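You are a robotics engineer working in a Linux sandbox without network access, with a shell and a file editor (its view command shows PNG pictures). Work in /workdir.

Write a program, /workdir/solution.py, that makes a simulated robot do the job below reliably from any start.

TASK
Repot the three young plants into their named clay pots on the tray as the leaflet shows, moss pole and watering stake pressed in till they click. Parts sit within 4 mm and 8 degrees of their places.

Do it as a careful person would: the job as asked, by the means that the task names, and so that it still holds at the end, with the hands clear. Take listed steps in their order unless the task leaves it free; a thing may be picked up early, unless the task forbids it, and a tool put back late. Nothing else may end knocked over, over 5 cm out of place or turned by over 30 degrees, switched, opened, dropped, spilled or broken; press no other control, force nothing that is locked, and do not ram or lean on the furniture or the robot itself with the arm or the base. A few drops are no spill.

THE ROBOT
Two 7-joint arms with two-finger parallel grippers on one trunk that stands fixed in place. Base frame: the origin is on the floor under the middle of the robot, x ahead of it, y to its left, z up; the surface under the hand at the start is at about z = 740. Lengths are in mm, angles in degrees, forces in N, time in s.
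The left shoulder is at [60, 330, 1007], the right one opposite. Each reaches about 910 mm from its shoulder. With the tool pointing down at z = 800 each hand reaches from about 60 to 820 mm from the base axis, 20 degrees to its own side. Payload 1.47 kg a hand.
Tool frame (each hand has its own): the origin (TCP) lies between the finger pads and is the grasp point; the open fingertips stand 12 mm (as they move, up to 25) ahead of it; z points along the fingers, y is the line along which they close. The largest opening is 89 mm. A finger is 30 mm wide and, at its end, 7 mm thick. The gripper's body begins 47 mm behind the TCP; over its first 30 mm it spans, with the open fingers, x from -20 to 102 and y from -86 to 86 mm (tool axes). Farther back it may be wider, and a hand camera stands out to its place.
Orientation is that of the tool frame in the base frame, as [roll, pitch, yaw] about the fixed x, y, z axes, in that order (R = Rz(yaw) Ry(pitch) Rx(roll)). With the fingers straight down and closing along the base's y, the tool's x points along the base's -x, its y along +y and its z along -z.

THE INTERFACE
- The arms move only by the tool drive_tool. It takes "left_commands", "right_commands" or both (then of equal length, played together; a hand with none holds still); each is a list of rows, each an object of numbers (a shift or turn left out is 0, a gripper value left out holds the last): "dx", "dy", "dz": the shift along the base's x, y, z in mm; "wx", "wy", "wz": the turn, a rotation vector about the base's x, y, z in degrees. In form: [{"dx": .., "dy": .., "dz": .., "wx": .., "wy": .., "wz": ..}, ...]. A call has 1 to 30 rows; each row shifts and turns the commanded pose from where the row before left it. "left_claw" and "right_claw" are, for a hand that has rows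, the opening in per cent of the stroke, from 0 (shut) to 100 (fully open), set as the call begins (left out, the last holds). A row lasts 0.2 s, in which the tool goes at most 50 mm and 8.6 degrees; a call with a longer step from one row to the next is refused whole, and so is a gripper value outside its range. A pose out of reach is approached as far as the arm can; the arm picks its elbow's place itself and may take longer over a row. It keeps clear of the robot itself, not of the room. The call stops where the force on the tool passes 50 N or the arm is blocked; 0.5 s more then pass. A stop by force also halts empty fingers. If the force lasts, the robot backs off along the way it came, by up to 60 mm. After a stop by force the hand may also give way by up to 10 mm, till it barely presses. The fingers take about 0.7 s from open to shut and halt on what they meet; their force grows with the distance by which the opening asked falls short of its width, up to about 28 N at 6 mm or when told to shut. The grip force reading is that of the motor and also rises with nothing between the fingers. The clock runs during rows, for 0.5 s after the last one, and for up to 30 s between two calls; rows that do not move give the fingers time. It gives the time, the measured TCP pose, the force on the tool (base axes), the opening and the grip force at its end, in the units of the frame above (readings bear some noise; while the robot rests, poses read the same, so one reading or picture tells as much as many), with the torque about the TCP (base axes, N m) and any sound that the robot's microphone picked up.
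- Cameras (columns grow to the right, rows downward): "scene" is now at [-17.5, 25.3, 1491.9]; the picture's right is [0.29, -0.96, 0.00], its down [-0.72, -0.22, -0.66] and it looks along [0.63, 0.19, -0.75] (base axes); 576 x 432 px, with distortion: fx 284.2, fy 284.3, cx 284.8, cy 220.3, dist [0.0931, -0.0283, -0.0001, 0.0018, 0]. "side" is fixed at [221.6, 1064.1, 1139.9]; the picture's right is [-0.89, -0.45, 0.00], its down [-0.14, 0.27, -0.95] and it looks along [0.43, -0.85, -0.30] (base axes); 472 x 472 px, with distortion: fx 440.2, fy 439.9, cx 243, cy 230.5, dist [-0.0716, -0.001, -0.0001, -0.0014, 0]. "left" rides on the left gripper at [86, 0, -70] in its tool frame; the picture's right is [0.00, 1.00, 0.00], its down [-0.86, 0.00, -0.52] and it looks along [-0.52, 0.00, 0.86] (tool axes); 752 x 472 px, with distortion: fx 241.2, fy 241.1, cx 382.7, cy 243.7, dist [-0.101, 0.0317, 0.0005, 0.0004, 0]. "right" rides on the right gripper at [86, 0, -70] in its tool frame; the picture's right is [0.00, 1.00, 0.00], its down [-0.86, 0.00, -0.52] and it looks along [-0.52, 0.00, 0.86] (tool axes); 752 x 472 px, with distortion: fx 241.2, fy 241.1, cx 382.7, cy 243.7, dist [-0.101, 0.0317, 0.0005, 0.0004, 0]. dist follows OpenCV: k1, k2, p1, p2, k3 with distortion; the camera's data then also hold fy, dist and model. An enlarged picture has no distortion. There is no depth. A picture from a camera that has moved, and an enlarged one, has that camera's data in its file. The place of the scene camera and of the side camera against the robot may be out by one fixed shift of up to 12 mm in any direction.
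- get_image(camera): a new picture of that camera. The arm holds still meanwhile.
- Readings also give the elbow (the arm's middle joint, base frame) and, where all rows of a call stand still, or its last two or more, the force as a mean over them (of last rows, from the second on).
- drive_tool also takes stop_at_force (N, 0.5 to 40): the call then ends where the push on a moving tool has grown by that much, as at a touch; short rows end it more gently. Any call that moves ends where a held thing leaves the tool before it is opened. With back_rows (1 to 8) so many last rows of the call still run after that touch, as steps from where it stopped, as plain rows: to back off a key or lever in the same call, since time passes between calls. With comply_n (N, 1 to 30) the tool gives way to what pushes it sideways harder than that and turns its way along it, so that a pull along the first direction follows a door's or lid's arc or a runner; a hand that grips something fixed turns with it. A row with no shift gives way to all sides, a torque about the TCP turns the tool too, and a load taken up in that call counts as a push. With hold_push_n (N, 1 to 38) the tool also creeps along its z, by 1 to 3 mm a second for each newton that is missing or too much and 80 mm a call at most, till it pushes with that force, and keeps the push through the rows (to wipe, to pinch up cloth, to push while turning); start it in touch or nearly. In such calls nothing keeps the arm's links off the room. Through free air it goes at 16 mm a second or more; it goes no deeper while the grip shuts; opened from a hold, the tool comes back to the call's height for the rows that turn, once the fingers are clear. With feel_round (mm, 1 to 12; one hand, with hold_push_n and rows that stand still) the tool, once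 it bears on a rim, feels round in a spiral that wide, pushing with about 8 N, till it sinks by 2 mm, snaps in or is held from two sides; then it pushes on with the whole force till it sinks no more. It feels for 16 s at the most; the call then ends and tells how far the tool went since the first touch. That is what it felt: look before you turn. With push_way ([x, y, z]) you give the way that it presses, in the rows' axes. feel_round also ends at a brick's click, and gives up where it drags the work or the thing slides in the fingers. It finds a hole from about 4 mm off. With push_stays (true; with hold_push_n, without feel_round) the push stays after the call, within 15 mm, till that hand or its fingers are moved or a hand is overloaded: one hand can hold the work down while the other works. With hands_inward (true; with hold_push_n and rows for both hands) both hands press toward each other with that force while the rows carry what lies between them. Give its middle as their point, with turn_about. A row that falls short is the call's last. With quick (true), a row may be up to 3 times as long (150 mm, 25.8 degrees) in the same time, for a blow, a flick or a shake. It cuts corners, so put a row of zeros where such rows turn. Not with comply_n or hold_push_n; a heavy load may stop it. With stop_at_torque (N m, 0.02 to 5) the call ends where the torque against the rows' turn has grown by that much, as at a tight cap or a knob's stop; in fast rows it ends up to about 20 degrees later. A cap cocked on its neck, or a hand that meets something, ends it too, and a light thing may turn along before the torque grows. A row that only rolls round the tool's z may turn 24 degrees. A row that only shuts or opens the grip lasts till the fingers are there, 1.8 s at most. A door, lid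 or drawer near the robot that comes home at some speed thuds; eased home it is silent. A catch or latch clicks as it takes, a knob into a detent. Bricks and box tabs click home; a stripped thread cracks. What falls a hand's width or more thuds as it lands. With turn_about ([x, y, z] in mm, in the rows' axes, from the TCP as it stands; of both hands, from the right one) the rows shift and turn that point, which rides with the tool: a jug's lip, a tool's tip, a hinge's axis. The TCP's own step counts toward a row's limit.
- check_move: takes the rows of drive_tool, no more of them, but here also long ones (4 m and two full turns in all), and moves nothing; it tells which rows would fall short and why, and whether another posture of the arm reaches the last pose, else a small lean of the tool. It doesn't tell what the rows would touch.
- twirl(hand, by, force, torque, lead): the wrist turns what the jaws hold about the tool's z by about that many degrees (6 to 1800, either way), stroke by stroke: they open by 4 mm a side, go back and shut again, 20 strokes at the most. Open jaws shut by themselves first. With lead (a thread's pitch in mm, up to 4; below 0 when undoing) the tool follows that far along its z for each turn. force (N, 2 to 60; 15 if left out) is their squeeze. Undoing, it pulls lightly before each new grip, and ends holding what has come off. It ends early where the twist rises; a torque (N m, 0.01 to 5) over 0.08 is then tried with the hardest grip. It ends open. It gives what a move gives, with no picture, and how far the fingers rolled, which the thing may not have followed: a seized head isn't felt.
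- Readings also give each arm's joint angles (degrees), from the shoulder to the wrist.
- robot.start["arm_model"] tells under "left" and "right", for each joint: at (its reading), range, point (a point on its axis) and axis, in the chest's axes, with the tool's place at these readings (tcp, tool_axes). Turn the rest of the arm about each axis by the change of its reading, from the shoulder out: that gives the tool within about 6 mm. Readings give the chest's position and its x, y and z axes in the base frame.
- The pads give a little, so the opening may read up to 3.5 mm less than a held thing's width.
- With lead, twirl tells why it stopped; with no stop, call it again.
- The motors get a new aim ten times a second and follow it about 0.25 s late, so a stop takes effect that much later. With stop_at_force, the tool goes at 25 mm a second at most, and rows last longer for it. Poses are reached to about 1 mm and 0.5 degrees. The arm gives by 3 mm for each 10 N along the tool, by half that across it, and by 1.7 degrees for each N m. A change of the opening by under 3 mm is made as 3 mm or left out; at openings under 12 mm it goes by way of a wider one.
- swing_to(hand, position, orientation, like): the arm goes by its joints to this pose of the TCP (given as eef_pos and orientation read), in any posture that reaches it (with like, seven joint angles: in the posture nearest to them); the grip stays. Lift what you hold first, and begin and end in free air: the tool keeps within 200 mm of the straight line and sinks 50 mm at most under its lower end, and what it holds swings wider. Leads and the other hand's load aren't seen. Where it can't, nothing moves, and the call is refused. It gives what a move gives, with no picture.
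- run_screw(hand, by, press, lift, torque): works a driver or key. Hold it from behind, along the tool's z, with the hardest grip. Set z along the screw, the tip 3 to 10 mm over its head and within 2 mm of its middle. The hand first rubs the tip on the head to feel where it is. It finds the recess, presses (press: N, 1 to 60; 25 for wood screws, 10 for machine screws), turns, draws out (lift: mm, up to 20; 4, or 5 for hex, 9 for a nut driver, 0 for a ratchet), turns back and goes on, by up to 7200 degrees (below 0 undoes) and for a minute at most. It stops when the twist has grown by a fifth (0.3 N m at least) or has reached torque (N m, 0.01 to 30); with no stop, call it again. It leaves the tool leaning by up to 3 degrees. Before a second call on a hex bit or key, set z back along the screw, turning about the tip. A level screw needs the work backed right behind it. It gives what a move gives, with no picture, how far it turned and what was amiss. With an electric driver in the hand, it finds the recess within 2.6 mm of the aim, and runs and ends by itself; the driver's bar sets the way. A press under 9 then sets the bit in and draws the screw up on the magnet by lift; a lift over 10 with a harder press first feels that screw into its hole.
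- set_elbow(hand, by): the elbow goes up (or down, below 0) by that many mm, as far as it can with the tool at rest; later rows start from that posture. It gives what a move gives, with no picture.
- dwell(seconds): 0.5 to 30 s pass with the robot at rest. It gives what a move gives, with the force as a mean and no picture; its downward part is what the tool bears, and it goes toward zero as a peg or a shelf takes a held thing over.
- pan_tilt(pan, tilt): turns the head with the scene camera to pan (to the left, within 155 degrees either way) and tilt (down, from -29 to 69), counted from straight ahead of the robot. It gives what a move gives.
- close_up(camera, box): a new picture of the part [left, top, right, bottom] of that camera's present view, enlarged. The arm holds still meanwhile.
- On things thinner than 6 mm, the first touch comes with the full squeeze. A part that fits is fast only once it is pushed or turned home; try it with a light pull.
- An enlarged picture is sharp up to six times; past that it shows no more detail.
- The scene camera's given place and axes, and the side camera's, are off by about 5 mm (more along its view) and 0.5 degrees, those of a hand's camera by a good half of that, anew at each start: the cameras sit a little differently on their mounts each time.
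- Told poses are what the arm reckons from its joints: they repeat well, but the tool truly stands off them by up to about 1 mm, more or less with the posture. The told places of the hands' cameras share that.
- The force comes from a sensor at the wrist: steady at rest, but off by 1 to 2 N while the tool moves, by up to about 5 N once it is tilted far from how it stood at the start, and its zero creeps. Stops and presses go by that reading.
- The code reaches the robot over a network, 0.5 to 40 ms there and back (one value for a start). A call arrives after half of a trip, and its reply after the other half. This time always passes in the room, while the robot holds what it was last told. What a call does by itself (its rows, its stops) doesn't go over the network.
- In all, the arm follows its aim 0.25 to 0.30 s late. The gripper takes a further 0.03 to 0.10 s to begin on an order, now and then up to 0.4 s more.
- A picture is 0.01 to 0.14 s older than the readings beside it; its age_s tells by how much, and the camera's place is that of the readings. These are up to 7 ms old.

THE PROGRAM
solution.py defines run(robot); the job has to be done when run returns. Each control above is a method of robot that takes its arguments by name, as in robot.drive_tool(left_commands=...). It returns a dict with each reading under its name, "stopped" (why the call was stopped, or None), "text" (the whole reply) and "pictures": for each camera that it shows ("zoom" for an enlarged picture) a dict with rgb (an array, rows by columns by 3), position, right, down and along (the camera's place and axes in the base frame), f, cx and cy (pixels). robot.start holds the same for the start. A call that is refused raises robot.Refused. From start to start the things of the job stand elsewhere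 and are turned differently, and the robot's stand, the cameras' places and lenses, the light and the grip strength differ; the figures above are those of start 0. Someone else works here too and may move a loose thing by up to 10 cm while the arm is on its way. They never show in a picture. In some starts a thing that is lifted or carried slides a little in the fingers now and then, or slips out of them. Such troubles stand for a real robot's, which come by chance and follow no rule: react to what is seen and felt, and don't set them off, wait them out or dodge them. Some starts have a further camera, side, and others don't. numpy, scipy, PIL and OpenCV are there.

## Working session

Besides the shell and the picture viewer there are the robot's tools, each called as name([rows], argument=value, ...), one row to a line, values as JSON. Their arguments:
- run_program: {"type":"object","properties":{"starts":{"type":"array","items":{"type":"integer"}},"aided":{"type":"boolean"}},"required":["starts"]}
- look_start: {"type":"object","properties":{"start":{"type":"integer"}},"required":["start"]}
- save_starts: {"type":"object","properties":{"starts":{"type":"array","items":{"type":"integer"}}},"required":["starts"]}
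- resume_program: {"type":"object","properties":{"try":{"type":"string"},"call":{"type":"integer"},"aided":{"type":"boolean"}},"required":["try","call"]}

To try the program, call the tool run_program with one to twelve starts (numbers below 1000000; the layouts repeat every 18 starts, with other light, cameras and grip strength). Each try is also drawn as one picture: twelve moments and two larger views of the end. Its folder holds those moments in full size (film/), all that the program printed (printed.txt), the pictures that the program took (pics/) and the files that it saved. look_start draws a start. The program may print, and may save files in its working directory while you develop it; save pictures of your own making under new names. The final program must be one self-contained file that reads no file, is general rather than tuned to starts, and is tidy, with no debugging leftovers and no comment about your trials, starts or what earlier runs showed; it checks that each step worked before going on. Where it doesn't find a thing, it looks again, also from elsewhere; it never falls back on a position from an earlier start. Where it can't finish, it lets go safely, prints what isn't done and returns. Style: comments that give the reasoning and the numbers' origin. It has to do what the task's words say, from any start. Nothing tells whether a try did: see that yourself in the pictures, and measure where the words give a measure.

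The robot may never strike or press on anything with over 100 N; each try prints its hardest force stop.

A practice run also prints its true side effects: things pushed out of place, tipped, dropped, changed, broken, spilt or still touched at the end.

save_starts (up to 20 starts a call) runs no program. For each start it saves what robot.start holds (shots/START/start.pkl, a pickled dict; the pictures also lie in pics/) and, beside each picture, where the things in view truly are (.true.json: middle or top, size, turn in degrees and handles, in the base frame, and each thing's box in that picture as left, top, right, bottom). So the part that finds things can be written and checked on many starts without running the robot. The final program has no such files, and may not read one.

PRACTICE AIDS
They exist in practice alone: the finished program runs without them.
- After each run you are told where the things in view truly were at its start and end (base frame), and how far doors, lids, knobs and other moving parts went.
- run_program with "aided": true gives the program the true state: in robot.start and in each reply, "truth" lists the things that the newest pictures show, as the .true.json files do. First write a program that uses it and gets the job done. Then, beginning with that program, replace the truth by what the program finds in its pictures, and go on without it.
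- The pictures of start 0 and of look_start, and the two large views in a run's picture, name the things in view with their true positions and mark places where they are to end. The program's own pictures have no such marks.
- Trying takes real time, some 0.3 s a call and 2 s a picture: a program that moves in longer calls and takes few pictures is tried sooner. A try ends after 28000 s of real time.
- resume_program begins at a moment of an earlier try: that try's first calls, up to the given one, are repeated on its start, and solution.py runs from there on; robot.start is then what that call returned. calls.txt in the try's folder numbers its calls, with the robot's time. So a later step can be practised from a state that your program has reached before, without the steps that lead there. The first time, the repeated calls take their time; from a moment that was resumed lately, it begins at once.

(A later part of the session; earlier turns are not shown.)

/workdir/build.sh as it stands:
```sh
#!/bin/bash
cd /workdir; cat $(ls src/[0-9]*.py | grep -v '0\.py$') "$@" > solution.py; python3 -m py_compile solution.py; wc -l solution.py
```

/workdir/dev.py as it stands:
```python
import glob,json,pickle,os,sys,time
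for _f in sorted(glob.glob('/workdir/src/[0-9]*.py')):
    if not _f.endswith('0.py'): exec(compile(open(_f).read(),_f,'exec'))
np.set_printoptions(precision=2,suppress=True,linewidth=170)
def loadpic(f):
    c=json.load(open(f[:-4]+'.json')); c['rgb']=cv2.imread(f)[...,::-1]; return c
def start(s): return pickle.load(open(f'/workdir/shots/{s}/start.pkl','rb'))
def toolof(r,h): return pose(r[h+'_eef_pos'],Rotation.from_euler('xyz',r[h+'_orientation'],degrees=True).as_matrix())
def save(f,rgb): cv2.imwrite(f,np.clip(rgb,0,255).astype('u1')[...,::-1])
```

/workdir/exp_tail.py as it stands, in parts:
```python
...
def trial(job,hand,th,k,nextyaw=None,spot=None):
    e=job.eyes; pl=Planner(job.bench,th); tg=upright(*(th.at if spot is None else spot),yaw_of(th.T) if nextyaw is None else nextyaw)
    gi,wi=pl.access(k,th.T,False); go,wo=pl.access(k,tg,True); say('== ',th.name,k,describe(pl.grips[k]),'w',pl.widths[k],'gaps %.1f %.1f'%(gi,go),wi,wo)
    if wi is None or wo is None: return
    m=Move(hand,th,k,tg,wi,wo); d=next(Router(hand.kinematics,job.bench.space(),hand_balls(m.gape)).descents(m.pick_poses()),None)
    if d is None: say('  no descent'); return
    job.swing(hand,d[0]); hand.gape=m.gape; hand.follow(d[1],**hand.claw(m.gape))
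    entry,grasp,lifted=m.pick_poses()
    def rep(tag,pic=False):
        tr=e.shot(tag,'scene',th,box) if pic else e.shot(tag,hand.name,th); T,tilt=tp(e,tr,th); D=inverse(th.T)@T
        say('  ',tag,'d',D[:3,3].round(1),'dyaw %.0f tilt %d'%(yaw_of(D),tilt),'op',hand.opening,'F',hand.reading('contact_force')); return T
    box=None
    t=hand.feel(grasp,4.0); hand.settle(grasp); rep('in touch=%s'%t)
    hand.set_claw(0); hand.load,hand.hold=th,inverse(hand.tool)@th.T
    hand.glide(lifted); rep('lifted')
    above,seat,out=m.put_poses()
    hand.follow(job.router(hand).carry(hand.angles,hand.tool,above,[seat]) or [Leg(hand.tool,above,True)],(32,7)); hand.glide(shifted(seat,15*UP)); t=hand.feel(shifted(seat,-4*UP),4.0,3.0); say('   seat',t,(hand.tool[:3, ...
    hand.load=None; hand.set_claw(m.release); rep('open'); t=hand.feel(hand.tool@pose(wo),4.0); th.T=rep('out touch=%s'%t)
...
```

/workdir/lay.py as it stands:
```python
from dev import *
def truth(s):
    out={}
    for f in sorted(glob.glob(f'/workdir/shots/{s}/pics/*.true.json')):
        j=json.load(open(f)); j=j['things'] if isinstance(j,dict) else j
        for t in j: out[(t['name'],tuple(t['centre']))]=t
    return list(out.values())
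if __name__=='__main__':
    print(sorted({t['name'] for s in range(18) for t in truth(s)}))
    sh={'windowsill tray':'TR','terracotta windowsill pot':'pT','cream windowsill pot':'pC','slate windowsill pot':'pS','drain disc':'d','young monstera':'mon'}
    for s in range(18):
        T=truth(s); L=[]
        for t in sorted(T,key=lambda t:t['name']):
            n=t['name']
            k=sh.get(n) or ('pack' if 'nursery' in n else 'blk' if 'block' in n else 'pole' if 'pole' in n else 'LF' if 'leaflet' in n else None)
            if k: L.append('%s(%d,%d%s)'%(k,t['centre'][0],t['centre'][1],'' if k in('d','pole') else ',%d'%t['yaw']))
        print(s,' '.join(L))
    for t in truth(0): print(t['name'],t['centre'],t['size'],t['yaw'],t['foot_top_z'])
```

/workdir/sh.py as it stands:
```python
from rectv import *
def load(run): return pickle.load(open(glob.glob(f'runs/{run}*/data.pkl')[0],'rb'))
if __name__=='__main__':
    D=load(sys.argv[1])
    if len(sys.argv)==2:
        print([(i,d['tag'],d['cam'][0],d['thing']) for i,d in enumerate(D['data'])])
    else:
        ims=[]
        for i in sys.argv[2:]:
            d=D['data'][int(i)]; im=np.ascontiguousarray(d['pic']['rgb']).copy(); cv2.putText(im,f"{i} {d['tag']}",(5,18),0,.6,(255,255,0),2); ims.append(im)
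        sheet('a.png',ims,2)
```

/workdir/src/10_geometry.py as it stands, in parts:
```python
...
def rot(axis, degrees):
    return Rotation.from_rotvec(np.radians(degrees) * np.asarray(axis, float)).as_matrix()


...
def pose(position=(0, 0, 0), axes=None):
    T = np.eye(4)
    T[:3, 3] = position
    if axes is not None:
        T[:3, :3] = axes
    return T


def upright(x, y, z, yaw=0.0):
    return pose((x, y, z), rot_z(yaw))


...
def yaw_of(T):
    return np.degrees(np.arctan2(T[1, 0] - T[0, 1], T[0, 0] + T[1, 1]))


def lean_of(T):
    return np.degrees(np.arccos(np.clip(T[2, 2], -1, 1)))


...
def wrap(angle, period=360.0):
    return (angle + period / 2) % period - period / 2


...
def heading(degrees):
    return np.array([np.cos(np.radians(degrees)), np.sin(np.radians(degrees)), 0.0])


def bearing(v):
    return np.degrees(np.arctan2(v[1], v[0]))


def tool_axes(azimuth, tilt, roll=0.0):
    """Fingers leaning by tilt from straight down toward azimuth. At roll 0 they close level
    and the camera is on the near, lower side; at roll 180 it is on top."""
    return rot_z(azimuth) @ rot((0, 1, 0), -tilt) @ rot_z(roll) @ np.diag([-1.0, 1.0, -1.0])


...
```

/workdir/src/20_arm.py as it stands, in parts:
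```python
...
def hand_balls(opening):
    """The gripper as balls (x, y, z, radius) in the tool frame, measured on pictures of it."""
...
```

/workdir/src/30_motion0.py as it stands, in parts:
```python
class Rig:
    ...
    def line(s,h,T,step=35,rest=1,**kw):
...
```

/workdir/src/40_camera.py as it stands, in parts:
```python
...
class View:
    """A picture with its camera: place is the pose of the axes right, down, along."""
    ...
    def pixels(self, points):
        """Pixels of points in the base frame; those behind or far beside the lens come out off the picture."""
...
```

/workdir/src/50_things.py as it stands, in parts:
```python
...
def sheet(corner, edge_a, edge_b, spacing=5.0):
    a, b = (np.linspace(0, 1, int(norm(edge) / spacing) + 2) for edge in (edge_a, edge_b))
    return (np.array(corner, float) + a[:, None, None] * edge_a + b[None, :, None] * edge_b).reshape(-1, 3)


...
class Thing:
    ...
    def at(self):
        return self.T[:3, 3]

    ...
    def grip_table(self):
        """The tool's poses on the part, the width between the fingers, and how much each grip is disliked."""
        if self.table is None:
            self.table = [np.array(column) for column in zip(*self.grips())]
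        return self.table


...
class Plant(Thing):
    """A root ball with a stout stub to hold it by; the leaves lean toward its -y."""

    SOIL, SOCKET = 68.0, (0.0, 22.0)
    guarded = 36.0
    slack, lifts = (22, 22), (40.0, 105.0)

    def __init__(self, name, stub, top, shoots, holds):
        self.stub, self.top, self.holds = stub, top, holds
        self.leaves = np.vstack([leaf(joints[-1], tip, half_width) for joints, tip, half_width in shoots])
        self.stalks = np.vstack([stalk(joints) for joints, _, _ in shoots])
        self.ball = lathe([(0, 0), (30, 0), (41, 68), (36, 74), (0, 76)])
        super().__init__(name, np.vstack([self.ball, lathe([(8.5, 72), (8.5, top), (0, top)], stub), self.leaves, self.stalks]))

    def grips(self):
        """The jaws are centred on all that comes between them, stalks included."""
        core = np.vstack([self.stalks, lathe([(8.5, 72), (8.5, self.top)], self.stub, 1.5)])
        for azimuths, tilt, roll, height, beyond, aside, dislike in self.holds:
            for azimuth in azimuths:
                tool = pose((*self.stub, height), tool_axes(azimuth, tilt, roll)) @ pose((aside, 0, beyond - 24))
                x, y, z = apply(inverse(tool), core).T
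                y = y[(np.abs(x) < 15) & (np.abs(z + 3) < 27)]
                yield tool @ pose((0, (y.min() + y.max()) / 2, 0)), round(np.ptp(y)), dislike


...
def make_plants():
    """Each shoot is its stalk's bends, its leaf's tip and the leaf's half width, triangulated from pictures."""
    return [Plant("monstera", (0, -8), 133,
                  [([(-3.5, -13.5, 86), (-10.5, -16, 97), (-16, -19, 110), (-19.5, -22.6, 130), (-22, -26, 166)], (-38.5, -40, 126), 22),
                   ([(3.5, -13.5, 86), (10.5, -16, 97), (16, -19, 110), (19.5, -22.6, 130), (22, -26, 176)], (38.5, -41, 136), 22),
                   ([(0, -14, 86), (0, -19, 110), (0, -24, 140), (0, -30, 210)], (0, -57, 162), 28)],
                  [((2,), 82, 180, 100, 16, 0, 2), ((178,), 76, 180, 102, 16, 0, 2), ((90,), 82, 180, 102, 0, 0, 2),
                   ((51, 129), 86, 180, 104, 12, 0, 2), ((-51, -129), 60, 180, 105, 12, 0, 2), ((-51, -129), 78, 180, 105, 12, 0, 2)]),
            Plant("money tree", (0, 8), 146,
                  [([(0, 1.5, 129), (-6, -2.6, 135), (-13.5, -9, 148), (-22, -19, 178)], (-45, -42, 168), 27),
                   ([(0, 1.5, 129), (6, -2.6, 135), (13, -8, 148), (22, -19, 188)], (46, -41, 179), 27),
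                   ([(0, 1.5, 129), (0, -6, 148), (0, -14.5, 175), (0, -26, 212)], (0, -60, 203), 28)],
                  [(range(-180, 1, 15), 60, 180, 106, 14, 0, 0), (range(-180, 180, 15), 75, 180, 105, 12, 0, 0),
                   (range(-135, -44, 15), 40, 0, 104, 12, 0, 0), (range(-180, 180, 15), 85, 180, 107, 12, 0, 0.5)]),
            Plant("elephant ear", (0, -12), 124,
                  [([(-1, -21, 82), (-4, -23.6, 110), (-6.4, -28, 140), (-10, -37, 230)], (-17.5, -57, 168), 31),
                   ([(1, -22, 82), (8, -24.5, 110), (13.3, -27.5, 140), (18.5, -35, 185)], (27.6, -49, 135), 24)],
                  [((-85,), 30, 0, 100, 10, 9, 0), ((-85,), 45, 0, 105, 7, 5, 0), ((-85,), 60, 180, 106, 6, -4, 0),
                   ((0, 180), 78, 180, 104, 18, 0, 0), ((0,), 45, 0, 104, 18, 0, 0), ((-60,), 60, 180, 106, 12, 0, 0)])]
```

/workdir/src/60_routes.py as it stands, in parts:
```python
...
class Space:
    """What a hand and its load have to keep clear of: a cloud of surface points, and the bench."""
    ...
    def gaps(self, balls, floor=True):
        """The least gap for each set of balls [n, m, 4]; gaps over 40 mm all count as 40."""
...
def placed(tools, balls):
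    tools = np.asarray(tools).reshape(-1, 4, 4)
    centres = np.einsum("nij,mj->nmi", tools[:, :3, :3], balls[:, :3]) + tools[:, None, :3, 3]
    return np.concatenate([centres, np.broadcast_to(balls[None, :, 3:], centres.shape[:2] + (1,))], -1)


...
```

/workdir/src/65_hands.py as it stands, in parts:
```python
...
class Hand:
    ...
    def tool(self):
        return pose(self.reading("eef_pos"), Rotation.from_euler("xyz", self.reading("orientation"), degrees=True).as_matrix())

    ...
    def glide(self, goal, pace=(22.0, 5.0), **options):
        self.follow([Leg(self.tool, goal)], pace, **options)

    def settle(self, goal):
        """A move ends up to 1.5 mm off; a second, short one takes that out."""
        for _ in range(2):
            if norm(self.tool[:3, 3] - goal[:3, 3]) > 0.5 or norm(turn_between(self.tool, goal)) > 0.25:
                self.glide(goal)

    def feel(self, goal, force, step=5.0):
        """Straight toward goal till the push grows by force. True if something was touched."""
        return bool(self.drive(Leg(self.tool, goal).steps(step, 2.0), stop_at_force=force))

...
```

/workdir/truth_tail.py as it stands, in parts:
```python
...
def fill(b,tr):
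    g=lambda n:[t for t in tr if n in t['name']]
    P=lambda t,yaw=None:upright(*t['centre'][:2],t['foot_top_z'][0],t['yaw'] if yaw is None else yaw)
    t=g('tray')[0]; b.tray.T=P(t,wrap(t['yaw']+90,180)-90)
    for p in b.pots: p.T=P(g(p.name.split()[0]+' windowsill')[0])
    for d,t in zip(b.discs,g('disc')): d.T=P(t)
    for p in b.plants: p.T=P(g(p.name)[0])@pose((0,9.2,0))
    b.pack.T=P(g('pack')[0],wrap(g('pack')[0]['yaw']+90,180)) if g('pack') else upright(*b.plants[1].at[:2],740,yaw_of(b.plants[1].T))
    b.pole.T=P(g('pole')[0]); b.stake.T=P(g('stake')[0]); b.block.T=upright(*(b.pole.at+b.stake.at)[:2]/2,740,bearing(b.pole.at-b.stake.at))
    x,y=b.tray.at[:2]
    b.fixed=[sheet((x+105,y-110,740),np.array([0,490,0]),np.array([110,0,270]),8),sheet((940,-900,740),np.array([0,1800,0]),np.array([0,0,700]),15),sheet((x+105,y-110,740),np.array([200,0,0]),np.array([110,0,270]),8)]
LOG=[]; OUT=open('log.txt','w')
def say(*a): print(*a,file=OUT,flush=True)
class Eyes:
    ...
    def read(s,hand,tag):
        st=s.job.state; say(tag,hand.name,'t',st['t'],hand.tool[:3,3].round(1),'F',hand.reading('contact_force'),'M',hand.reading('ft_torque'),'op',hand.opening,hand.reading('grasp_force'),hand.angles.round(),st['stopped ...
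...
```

View /workdir/a.png

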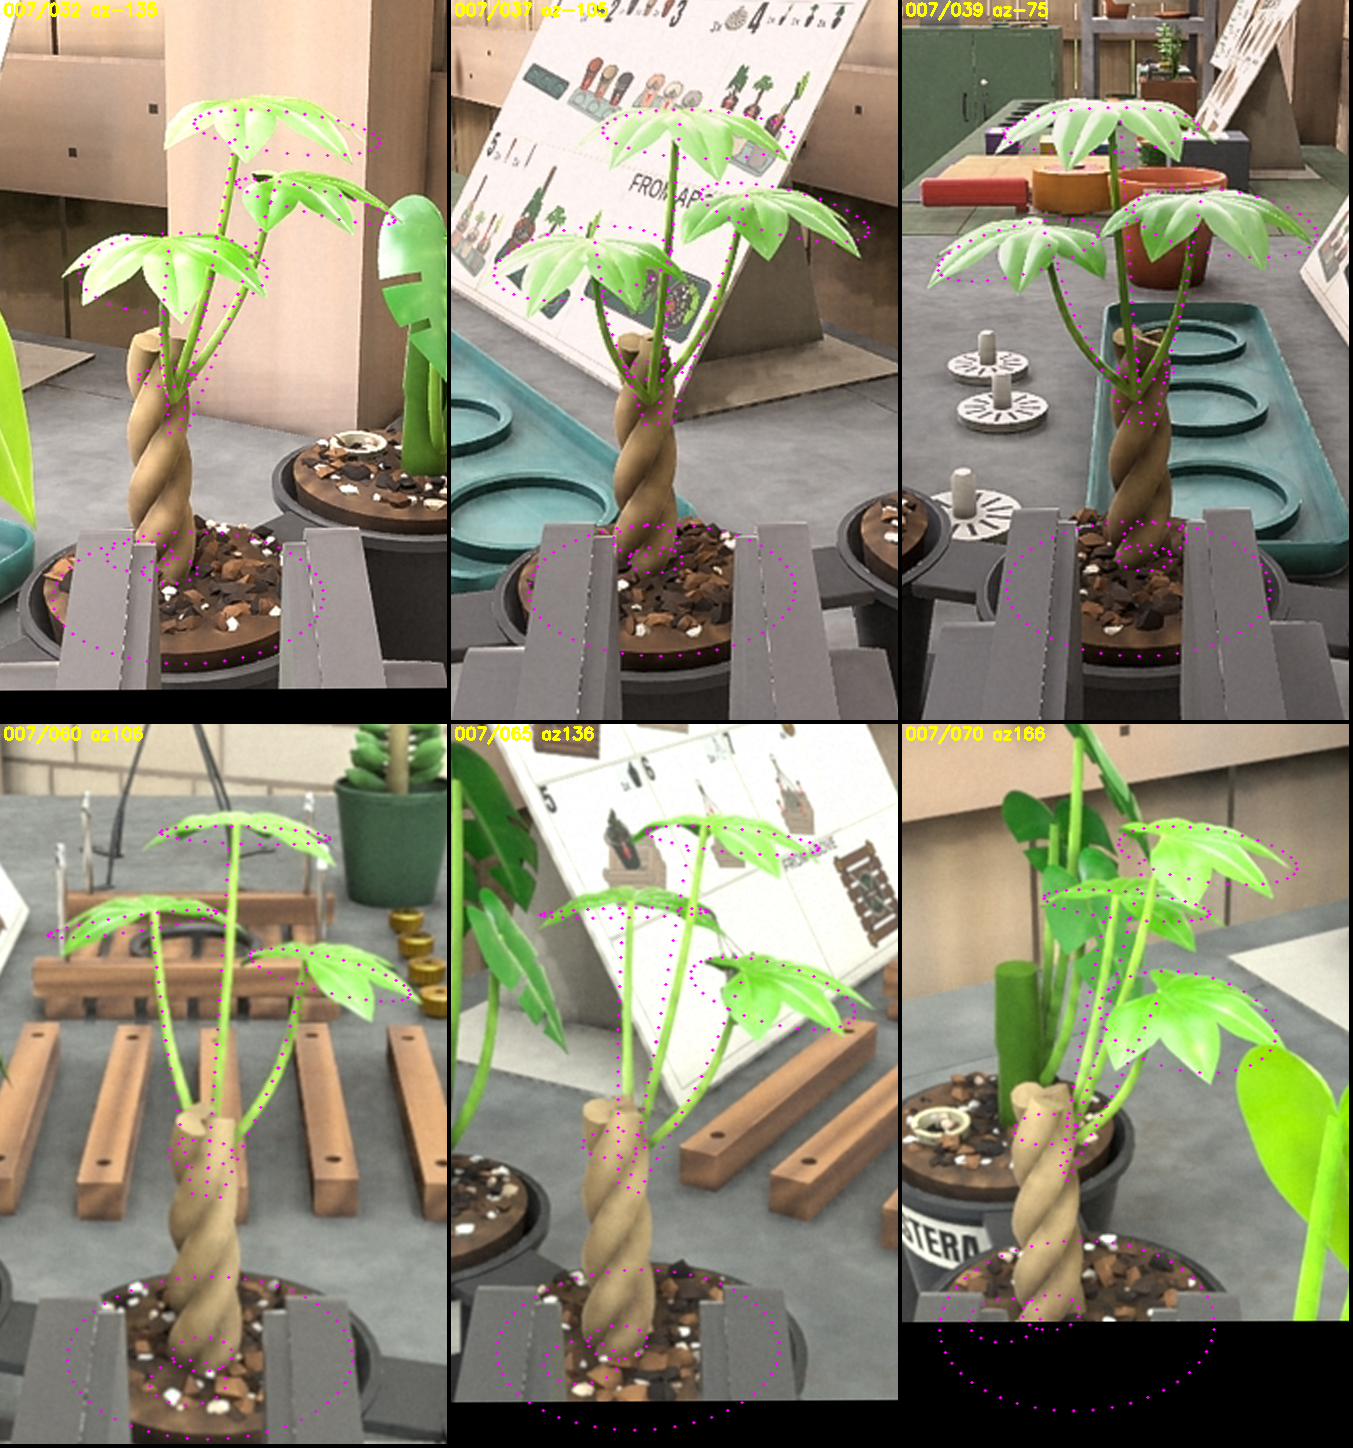

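```bash
cd /workdir && ls runs/011*/film/; python3 -c "
import cv2
im=cv2.imread('runs/011_start2/film.png'); cv2.imwrite('a.png',im[600:])"
```

```text
00_0s.png
01_20s.png
02_36s.png
03_57s.png
04_82s.png
05_99s.png
06_120s.png
07_144s.png
08_172s.png
09_210s.png
10_252s.png
11_279s.png
```

View /workdir/a.png

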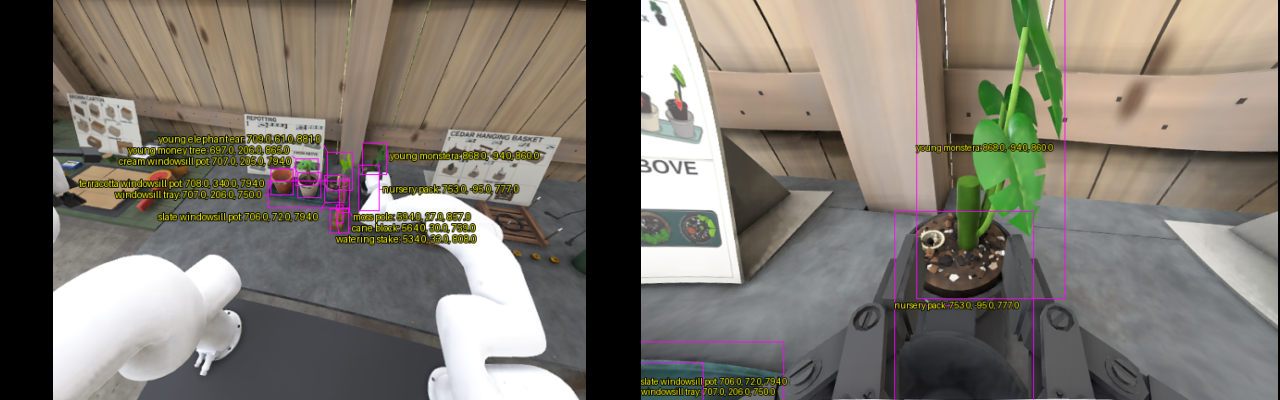

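```bash
cd /workdir && python3 - <<'EOF'
from sh import *
D=load('011'); print([[t['name'] for t in d['truth'] if 'pack' in t['name']] for d in D['data']])
s=open('exp_tail.py').read()
s=s.replace("t=hand.feel(grasp,4.0); hand.settle(grasp); rep('in touch=%s'%t)","t=hand.feel(grasp,4.0)\n    if t: rep('TOUCH %s'%(hand.tool[:3,3]-grasp[:3,3])); hand.glide(entry); return\n    hand.settle(grasp); rep('in')")
s=s.replace("'gaps %.1f %.1f'%(gi,go),wi,wo)","'gaps %.1f %.1f'%(gi,go),wi is not None and wi.round(),wo is not None and wo.round())")
open('exp_tail.py','w').write(s)
EOF
cat > e1.py <<'EOF'
def EXP(job,b,e,L,R):
    th=b.plants[0]; S=(610,-245,740); b.pack.T=upright(697,-103,740,5)
    for k,y in ((3,-5),(0,35),(5,35),(7,-30),(3,-90),(2,-129),(4,-170),(1,-170)): trial(job,R,th,k,y,S)
EOF
./build.sh truth_tail.py exp_tail.py e1.py
```

```text
[['nursery pack'], []]
1304 solution.py
```

resume_program(try="010_start2", call=172, aided=true)

```text
start 2: the program ran to its end; ended at 361 s after 58 calls; force stops 0; side effects: none; picture: runs/012_start2/film.png
truly, at the start (base frame, mm): windowsill tray middle [707.0, 206.0, 750.0], turned -90.0 degrees; terracotta windowsill pot middle [707.0, 539.0, 790.0], turned 10.0 degrees; drain disc middle [494.0, 525.0, 755.0], turned 143.0 degrees; young monstera middle [812.0, -101.0, 861.0], turned 5.0 degrees; cream windowsill pot middle [495.0, 410.0, 790.0], turned -89.0 degrees; drain disc middle [567.0, 211.0, 755.0], turned 15.0 degrees; young money tree middle [698.0, -113.0, 856.0], turned 5.0 degrees; slate windowsill pot middle [416.0, 256.0, 790.0], turned -56.0 degrees; drain disc middle [453.0, 123.0, 755.0], turned 149.0 degrees; young elephant ear middle [583.0, -123.0, 872.0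], turned 5.0 degrees; moss pole middle [594.0, 27.0, 857.0], turned -96.0 degrees; watering stake middle [534.0, 33.0, 808.0], turned -96.0 degrees; cane block middle [564.0, 30.0, 759.0], turned -96.0 degrees; cedar slat middle [525.0, -415.0, 750.0], turned -88.0 degrees; nursery pack middle [697.0, -103.0, 777.0], turned -85.0 degrees; cedar slat middle [577.0, -419.0, 750.0], turned -91.0 degrees
truly, at the end (base frame, mm): windowsill tray middle [707.0, 206.0, 750.0], turned -90.0 degrees; terracotta windowsill pot middle [708.0, 340.0, 794.0], turned 91.0 degrees; drain disc middle [709.0, 341.0, 764.0], turned 152.0 degrees; young monstera middle [613.0, -258.0, 853.0], turned 36.0 degrees; cream windowsill pot middle [707.0, 205.0, 794.0], turned -90.0 degrees; young money tree middle [697.0, 206.0, 865.0], turned -88.0 degrees; slate windowsill pot middle [706.0, 72.0, 794.0], turned -90.0 degrees; young elephant ear middle [709.0, 61.0, 881.0], turned 24.0 degrees; moss pole middle [594.0, 27.0, 857.0], turned -96.0 degrees; watering stake middle [534.0, 33.0, 808.0], turned -96.0 degrees; cedar slat middle [629.0, -423.0, 750.0], turned -89.0 degrees; cedar slat middle [577.0, -419.0, 750.0], turned -91.0 degrees; cedar slat middle [681.0, -415.0, 750.0], turned -88.0 degrees; cedar slat middle [525.0, -415.0, 750.0], turned -88.0 degrees; cedar slat middle [733.0, -419.0, 750.0], turned -91.0 degrees; cedar slat middle [785.0, -423.0, 750.0], turned -89.0 degrees
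             ~~~~~~~~~~~^^^^^^^^^^^^^^^^^^^^^^^^^^
  File "solution.py", line 890, in follow
    raise Trouble(f"the {self.name} arm was stopped: {stopped}")
<run_path>.Trouble: the right arm was stopped: stopped in row 9 (right hand): the arm was blocked; the commanded pose is now the measured one
```

```bash
cd /workdir && cat runs/012*/log.txt | cut -c1-200
```

```text
==  monstera 3 az 51 tilt 86 camup 1 z 104 w 32 gaps 7.3 7.3 [ -0.  -0. -70.] [ -0.  -0. -70.]
   in d [0. 0. 0.] dyaw 0 tilt 0 op 54.0 F [4.  0.9 2.5]
   lifted d [-1.6  1.8 -6. ] dyaw -0 tilt 8 op 29.3 F [4.1 0.9 0.3]
   seat True [-0.4 -0.1  0.8]
   open d [ 7.  -7.8 -2.1] dyaw -3 tilt 2 op 54.0 F [3.8 0.3 2.9]
   out touch=False d [  1.1 -25.4  -1. ] dyaw -35 tilt 0 op 54.0 F [3.5 0.6 2.8]
==  monstera 0 az 2 tilt 82 camup 1 z 101 w 23 gaps 4.4 4.4 [ -0.  -0. -70.] [ -0.  -0. -70.]
   in d [0. 0. 0.] dyaw 0 tilt 0 op 44.8 F [0.5 0.9 3.9]
   lifted d [-0.4  3.8 -2.3] dyaw -0 tilt 4 op 23.6 F [0.4 0.8 2. ]
   seat True [0.2 0.3 1.5]
   open d [-0.2 -7.2 -1.7] dyaw 0 tilt 0 op 45.6 F [3.1 0.  3.1]
   out touch=False d [-3.1 -8.1 -1.7] dyaw -8 tilt 0 op 45.6 F [2.9 0.7 3. ]
==  monstera 5 az -51 tilt 60 camup 1 z 111 w 33 gaps 6.7 6.7 [ -0.  -0. -70.] [ -0.  -0. -70.]
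   in d [0. 0. 0.] dyaw 0 tilt 0 op 55.5 F [0.  0.1 2.9]
   lifted d [ 2.6  1.1 -2.8] dyaw 1 tilt 4 op 33.1 F [-0.2  0.2  0.9]
   seat True [ 1.1 -0.1  1.6]
   open d [-4.9 -2.2 -0.7] dyaw 1 tilt 0 op 55.1 F [0.1 0.2 3.1]
   out touch=False d [-4.9 -2.2 -0.7] dyaw 1 tilt 0 op 55.1 F [0.1 0.  2.9]
==  monstera 7 az -51 tilt 78 camup 1 z 107 w 32 gaps 9.5 -1.0 [ -0.  -0. -70.] False
==  monstera 3 az 51 tilt 86 camup 1 z 104 w 32 gaps 7.3 7.3 [ -0.  -0. -70.] [ -0.  -0. -70.]
Traceback (most recent call last):
  File "solution.py", line 1299, in run
    EXP(job,b,e,L,R)
    ~~~^^^^^^^^^^^^^
  File "solution.py", line 1304, in EXP
    for k,y in ((3,-5),(0,35),(5,35),(7,-30),(3,-90),(2,-129),(4,-170),(1,-170)): trial(job,R,th,k,y,S)
                                                                                  ~~~~~^^^^^^^^^^^^^^^^
  File "solution.py", line 1281, in trial
    job.swing(hand,d[0]); hand.gape=m.gape; hand.follow(d[1],**hand.claw(m.gape))
                                            ~~~~~~~~~~~^^^^^^^^^^^^^^^^^^^^^^^^^^
  File "solution.py", line 890, in follow
    raise Trouble(f"the {self.name} arm was stopped: {stopped}")
<run_path>.Trouble: the right arm was stopped: stopped in row 9 (right hand): the arm was blocked; the commanded pose is now the measured one
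```

```bash
cd /workdir && python3 sh.py 012 2 3 4 6 7 8
```

```text
(no output)
```

View /workdir/a.png

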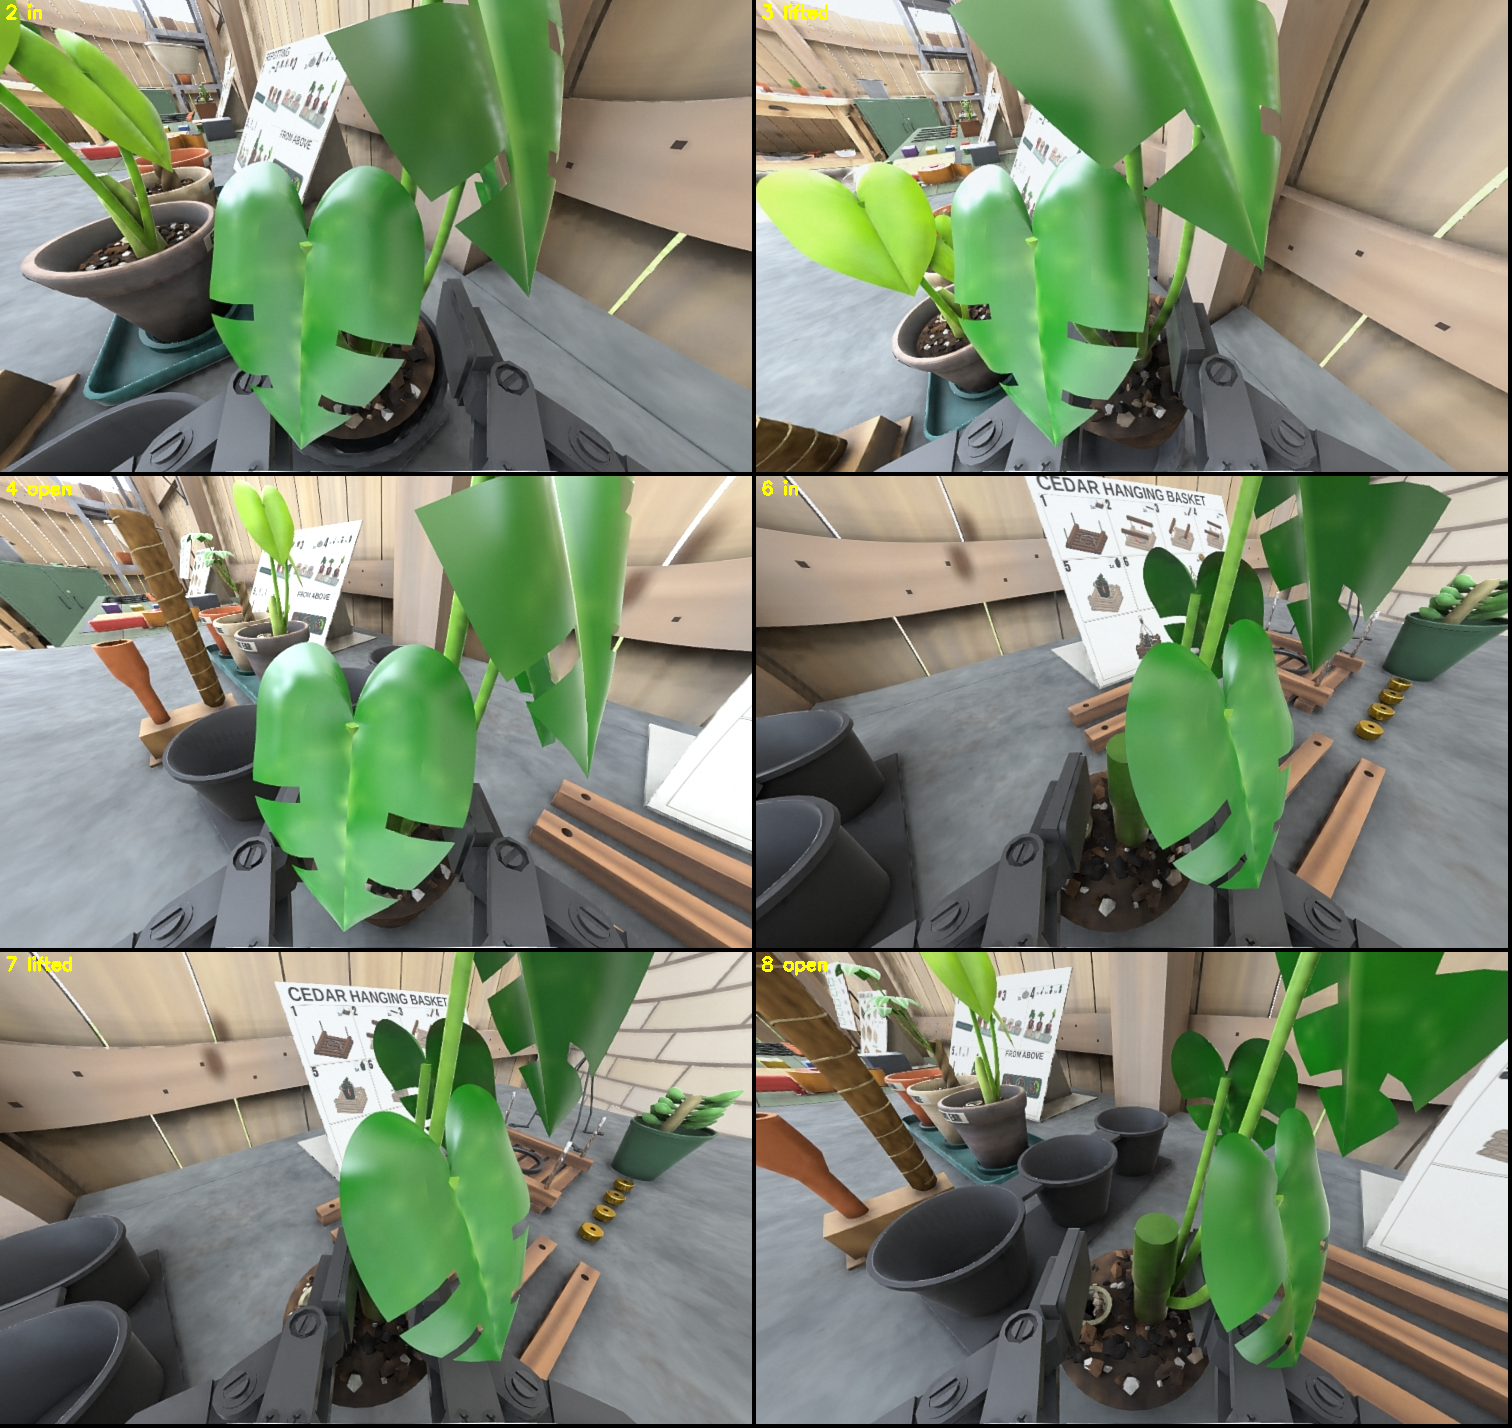

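```bash
cd /workdir && python3 -c "
import cv2
im=cv2.imread('runs/012_start2/film.png'); cv2.imwrite('a.png',im[600:])
import glob,json,collections
S=collections.defaultdict(set)
for f in glob.glob('shots/*/pics/*.true.json')+glob.glob('shots/*/*.true.json'):
    d=json.load(open(f)); d=d if isinstance(d,list) else d.get('things',d)
    for t in d:
        if not any(w in t['name'] for w in ('windowsill','disc','young','pole','stake','cane','pack')): S[t['name']].add((*t['centre'],*t['size'],t['yaw']))
for k,v in S.items(): print(k,sorted(v)[:12],len(v))
"
```

```text
cedar slat [(525.0, -565.0, 750.0, 200.0, 20.0, 20.0, -88.0), (525.0, -515.0, 750.0, 200.0, 20.0, 20.0, -88.0), (525.0, -415.0, 750.0, 200.0, 20.0, 20.0, -88.0), (577.0, -569.0, 750.0, 200.0, 20.0, 20.0, -91.0), (577.0, -519.0, 750.0, 200.0, 20.0, 20.0, -91.0), (577.0, -419.0, 750.0, 200.0, 20.0, 20.0, -91.0), (629.0, -523.0, 750.0, 200.0, 20.0, 20.0, -90.0), (629.0, -523.0, 750.0, 200.0, 20.0, 20.0, -89.0), (629.0, -423.0, 750.0, 200.0, 20.0, 20.0, -89.0), (681.0, -415.0, 750.0, 200.0, 20.0, 20.0, -88.0)] 10
leaflet [(934.0, 330.0, 873.0, 420.0, 193.0, 265.0, -92.0)] 1
```

View /workdir/a.png

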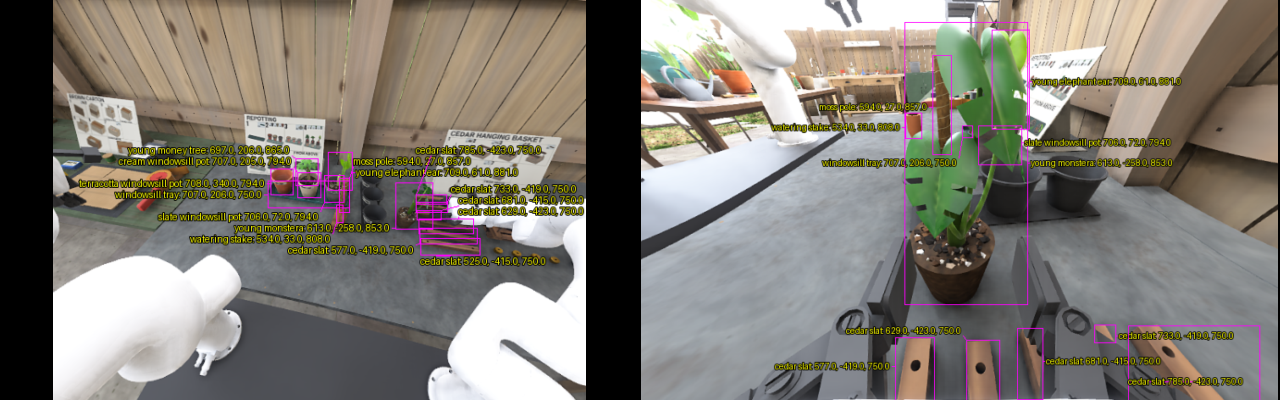

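```bash
cd /workdir && cat > t13.py <<'EOF'
from sh import *
from lay import truth
ims=[]
def tv(v):
    g=np.stack(np.meshgrid(np.arange(1150,-1150,-1.7),np.arange(1150,200,-1.7)),-1); P=np.dstack([g[...,1],g[...,0],740+0*g[...,0]])
    im=cv2.remap(v.rgb,v.pixels(P).astype('f4'),None,cv2.INTER_CUBIC); ov=im.copy()
    for y in range(-1000,1100,200): u=int((1150-y)/1.7); cv2.line(ov,(u,0),(u,999),(0,255,255)); cv2.putText(im,str(y),(u+2,12),0,.45,(255,255,0))
    for x in range(200,1200,200): u=int((1150-x)/1.7); cv2.line(ov,(0,u),(1999,u),(0,255,255)); cv2.putText(im,str(x),(2,u-2),0,.45,(255,255,0))
    return cv2.addWeighted(im,.75,ov,.25,0)
ims.append(tv(View(load('010')['data'][0]['pic'])))
D=pickle.load(open('runs/008_start11/data.pkl','rb')); ims.append(tv(View([d for d in D['data'] if d['cam']=='scene'][0]['pic'])))
sheet('a.png',ims,1)
print([(s,[t['centre'][1] for t in truth(s) if 'slat' in t['name'].split()][:1],[ (t['centre'][1]) for t in truth(s) if 'monstera' in t['name']]) for s in range(18)])
EOF
python3 t13.py | tail -1
```

```text
[(0, [-415.0], [-140.0]), (1, [], [-236.0]), (2, [-415.0], [-101.0]), (3, [-565.0], [-232.0]), (4, [-515.0], [-182.0]), (5, [-419.0], [-164.0]), (6, [], [-172.0]), (7, [-515.0], [-211.0]), (8, [-515.0], [-283.0]), (9, [-515.0], [-213.0]), (10, [-415.0], [-67.0]), (11, [-515.0], [-233.0]), (12, [-415.0], [-114.0]), (13, [-515.0], [-184.0]), (14, [-415.0], [-90.0]), (15, [-415.0], [-173.0]), (16, [-565.0], [-219.0]), (17, [-515.0], [-233.0])]
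```

View /workdir/a.png

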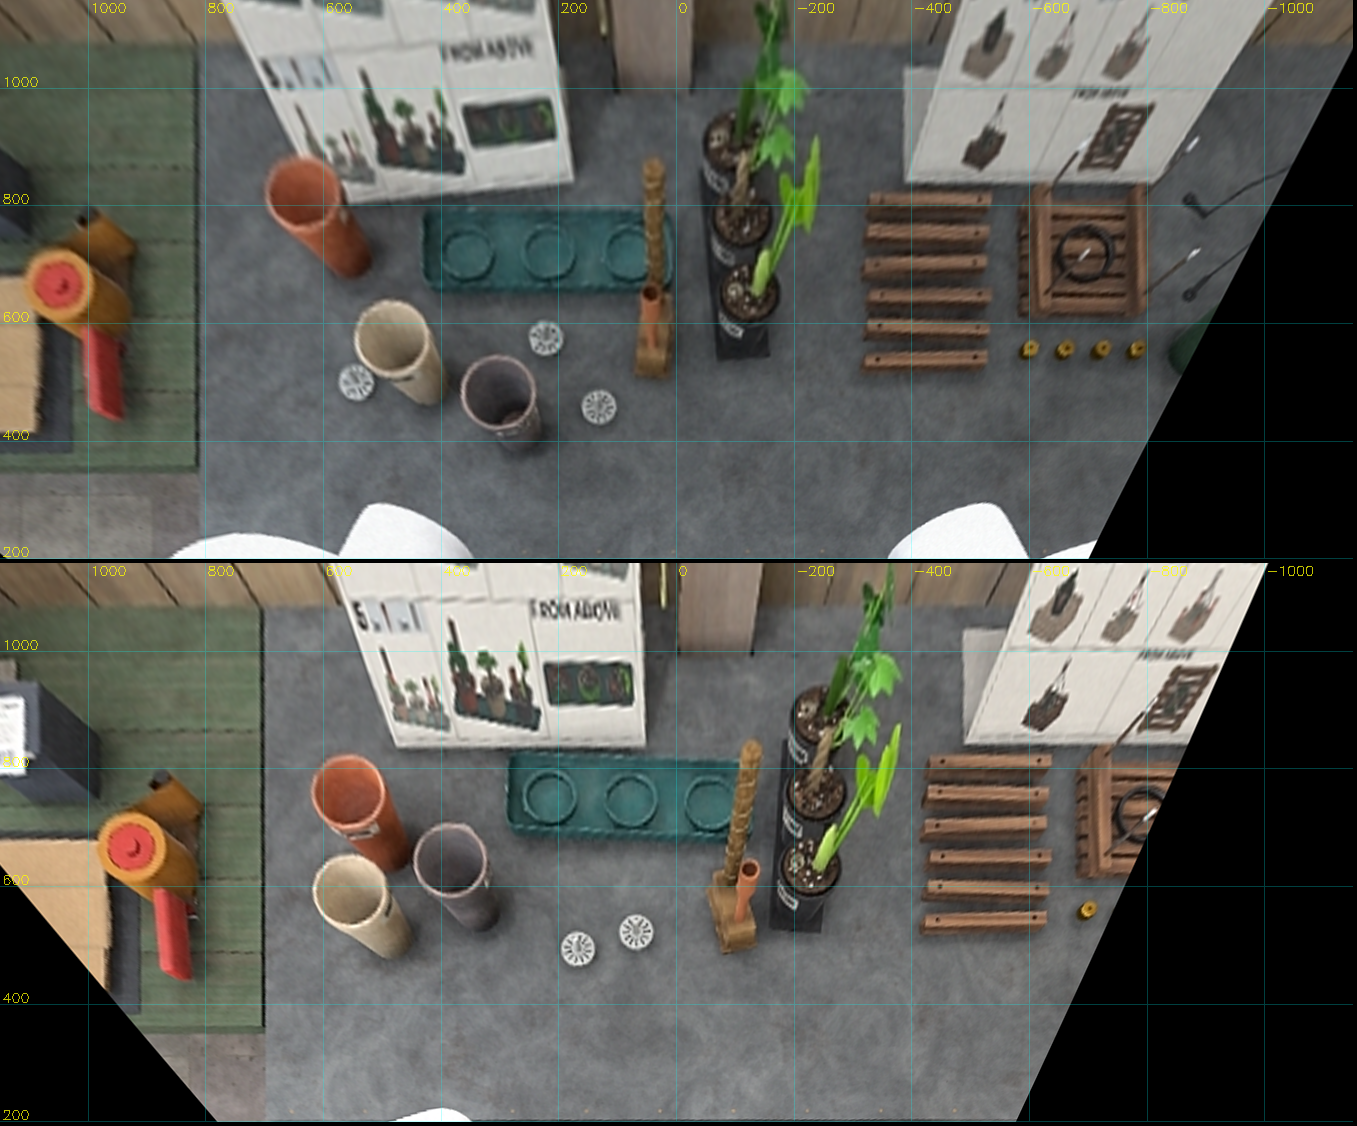

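```bash
cd /workdir && python3 - <<'EOF'
s=open('src/50_things.py').read()
s=s.replace("slack, lifts = (22, 22), (40.0, 105.0)","slack, lifts = (22, 36), (40.0, 105.0)")
s=s.replace("for azimuths, tilt, roll, height, beyond, aside, dislike in self.holds:","for azimuths, tilt, roll, height, beyond, aside, lean, dislike in self.holds:")
s=s.replace("                tool = pose((*self.stub, height), tool_axes(azimuth, tilt, roll)) @ pose((aside, 0, beyond - 24))",
"""                axes = rot(heading(azimuth), lean * np.sign(heading(azimuth)[0])) @ tool_axes(azimuth, tilt, roll)
                tool = pose((*self.stub, height), axes) @ pose((aside, 0, beyond - 24))""")
a=s.index("[((2,), 82"); b=s.index("]),",a)
s=s[:a]+"""[((2,), 80, 180, 100, 16, 0, 4.5, 2), ((178,), 76, 180, 102, 16, 0, 4.5, 2), ((90,), 82, 180, 102, 0, 0, 0, 2),
                   ((51, 129), 86, 180, 104, 12, 0, 8, 2), ((-51, -129), 60, 180, 105, 12, 0, 5, 2), ((-51, -129), 78, 180, 105, 12, 0, 7, 2)"""+s[b:]
s=s.replace("14, 0, 0),","14, 0, 0, 0),").replace("105, 12, 0, 0),\n","105, 12, 0, 0, 0),\n").replace("104, 12, 0, 0),","104, 12, 0, 0, 0),").replace("12, 0, 0.5)","12, 0, 0, 0.5)")
a=s.index("[((-85,), 30"); b=s.index("])]",a)
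s=s[:a]+"""[((-85,), 30, 0, 100, 10, 9, 0, 0), ((-85,), 45, 0, 105, 7, 5, 0, 0), ((-85,), 60, 180, 106, 6, -4, 0, 0),
                   ((0, 180), 78, 180, 104, 18, 0, 3, 0), ((-60,), 60, 180, 106, 12, 0, 2, 0)"""+s[b:]
open('src/50_things.py','w').write(s)
s=open('truth_tail.py').read()
s=s.replace("    b.pack.T=P(g('pack')[0],wrap(g('pack')[0]['yaw']+90,180)) if g('pack') else upright(*b.plants[1].at[:2],740,yaw_of(b.plants[1].T))\n","    b.pack.T=P(g('pack')[0],wrap(g('pack')[0]['yaw']+90,180)) if g('pack') else b.pack.T if b.pack.T is not None else upright(*b.plants[1].at[:2],740,yaw_of(b.plants[1].T))\n")
s=s.replace("np.array([110,0,270]),8)]\n","np.array([110,0,270]),8),sheet((500,-310,765),np.array([330,0,0]),np.array([0,-240,0]),12),sheet((500,-540,890),np.array([330,0,0]),np.array([0,-300,0]),15),sheet((500,-540,740),np.array([330,0,0]),np.array([0,0,150]),15),sheet((835,-370,740),np.array([0,-400,0]),np.array([110,0,270]),12)]\n")
open('truth_tail.py','w').write(s)
EOF
cat > e1.py <<'EOF'
def EXP(job,b,e,L,R):
    th=b.plants[0]; S=(600,-245,740); b.pack.T=upright(697,-103,740,5)
    for k,y in ((3,-5),(0,30),(7,10),(5,-30),(3,-80),(2,-115),(4,-160),(1,-160)): trial(job,R,th,k,y,S)
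EOF
./build.sh truth_tail.py exp_tail.py e1.py; python3 - <<'EOF'
from dev import *
for p in make_plants():
    if p.name=='money tree': continue
    G,W,_=p.grip_table(); S=Space([p.cloud],-1000)
    for k,(g,w) in enumerate(zip(G,W)): print(p.name,k,round(bearing(g[:3,2])),round(180-lean_of(g)),w,[S.gaps(placed(g,hand_balls(w+a))).round(1) for a in (22,36)])
EOF
```

```text
1305 solution.py
monstera 0 3 80 23 [array([6.]), array([7.8])]
monstera 1 177 76 23 [array([8.8]), array([9.1])]
monstera 2 90 82 40 [array([4.1]), array([4.7])]
monstera 3 52 86 32 [array([6.7]), array([7.2])]
monstera 4 128 86 32 [array([10.1]), array([10.3])]
monstera 5 -48 60 33 [array([9.2]), array([6.3])]
monstera 6 -132 60 33 [array([11.4]), array([14.9])]
monstera 7 -50 78 32 [array([11.3]), array([10.5])]
monstera 8 -130 78 32 [array([11.3]), array([14.4])]
elephant ear 0 -85 30 17 [array([6.8]), array([9.])]
elephant ear 1 -85 45 17 [array([11.1]), array([15.2])]
elephant ear 2 -85 60 17 [array([11.]), array([15.])]
elephant ear 3 1 78 24 [array([9.7]), array([9.7])]
elephant ear 4 179 78 24 [array([11.1]), array([12.6])]
elephant ear 5 -59 60 21 [array([11.1]), array([15.5])]
```

resume_program(try="010_start2", call=172, aided=true)

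```text
start 2: the program ran to its end; ended at 397 s after 80 calls; force stops 0; side effects: rp monstera is still touched; picture: runs/013_start2/film.png
truly, at the start (base frame, mm): windowsill tray middle [707.0, 206.0, 750.0], turned -90.0 degrees; terracotta windowsill pot middle [707.0, 539.0, 790.0], turned 10.0 degrees; drain disc middle [494.0, 525.0, 755.0], turned 143.0 degrees; young monstera middle [812.0, -101.0, 861.0], turned 5.0 degrees; cream windowsill pot middle [495.0, 410.0, 790.0], turned -89.0 degrees; drain disc middle [567.0, 211.0, 755.0], turned 15.0 degrees; young money tree middle [698.0, -113.0, 856.0], turned 5.0 degrees; slate windowsill pot middle [416.0, 256.0, 790.0], turned -56.0 degrees; drain disc middle [453.0, 123.0, 755.0], turned 149.0 degrees; young elephant ear middle [583.0, -123.0, 872.0], turned 5.0 degrees; moss pole middle [594.0, 27.0, 857.0], turned -96.0 degrees; watering stake middle [534.0, 33.0, 808.0], turned -96.0 degrees; cane block middle [564.0, 30.0, 759.0], turned -96.0 degrees; cedar slat middle [525.0, -415.0, 750.0], turned -88.0 degrees; nursery pack middle [697.0, -103.0, 777.0], turned -85.0 degrees; cedar slat middle [577.0, -419.0, 750.0], turned -91.0 degrees
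truly, at the end (base frame, mm): windowsill tray middle [707.0, 206.0, 750.0], turned -90.0 degrees; terracotta windowsill pot middle [708.0, 340.0, 794.0], turned 91.0 degrees; drain disc middle [709.0, 341.0, 764.0], turned 152.0 degrees; young monstera middle [596.0, -251.0, 892.0], turned -41.0 degrees; cream windowsill pot middle [707.0, 205.0, 794.0], turned -90.0 degrees; young money tree middle [697.0, 206.0, 865.0], turned -88.0 degrees; slate windowsill pot middle [706.0, 72.0, 794.0], turned -90.0 degrees; young elephant ear middle [709.0, 61.0, 881.0], turned 24.0 degrees; moss pole middle [594.0, 27.0, 857.0], turned -96.0 degrees; watering stake middle [534.0, 33.0, 808.0], turned -96.0 degrees; cedar slat middle [577.0, -419.0, 750.0], turned -91.0 degrees; cedar slat middle [525.0, -415.0, 750.0], turned -88.0 degrees; cedar slat middle [629.0, -423.0, 750.0], turned -89.0 degrees; nursery pack middle [697.0, -103.0, 777.0], turned -84.0 degrees; cedar slat middle [681.0, -415.0, 750.0], turned -88.0 degrees; cedar slat middle [733.0, -419.0, 750.0], turned -91.0 degrees
eat',t,(hand.tool[:3,3]-seat[:3,3]).round(1))
    ~~~~~~~~~~~^^^^^^^^^^^^^^^^^^^^^^^^^^^^^^^^^^^^^^^^^^^^^^^^^^^^^^^^^^^^^^^^^^^^^^^^^^^^^^^^^^^^^^^^^^^^^^^^^^
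  File "solution.py", line 893, in follow
    raise Trouble(f"the {self.name} arm fell short")
<run_path>.Trouble: the right arm fell short
```

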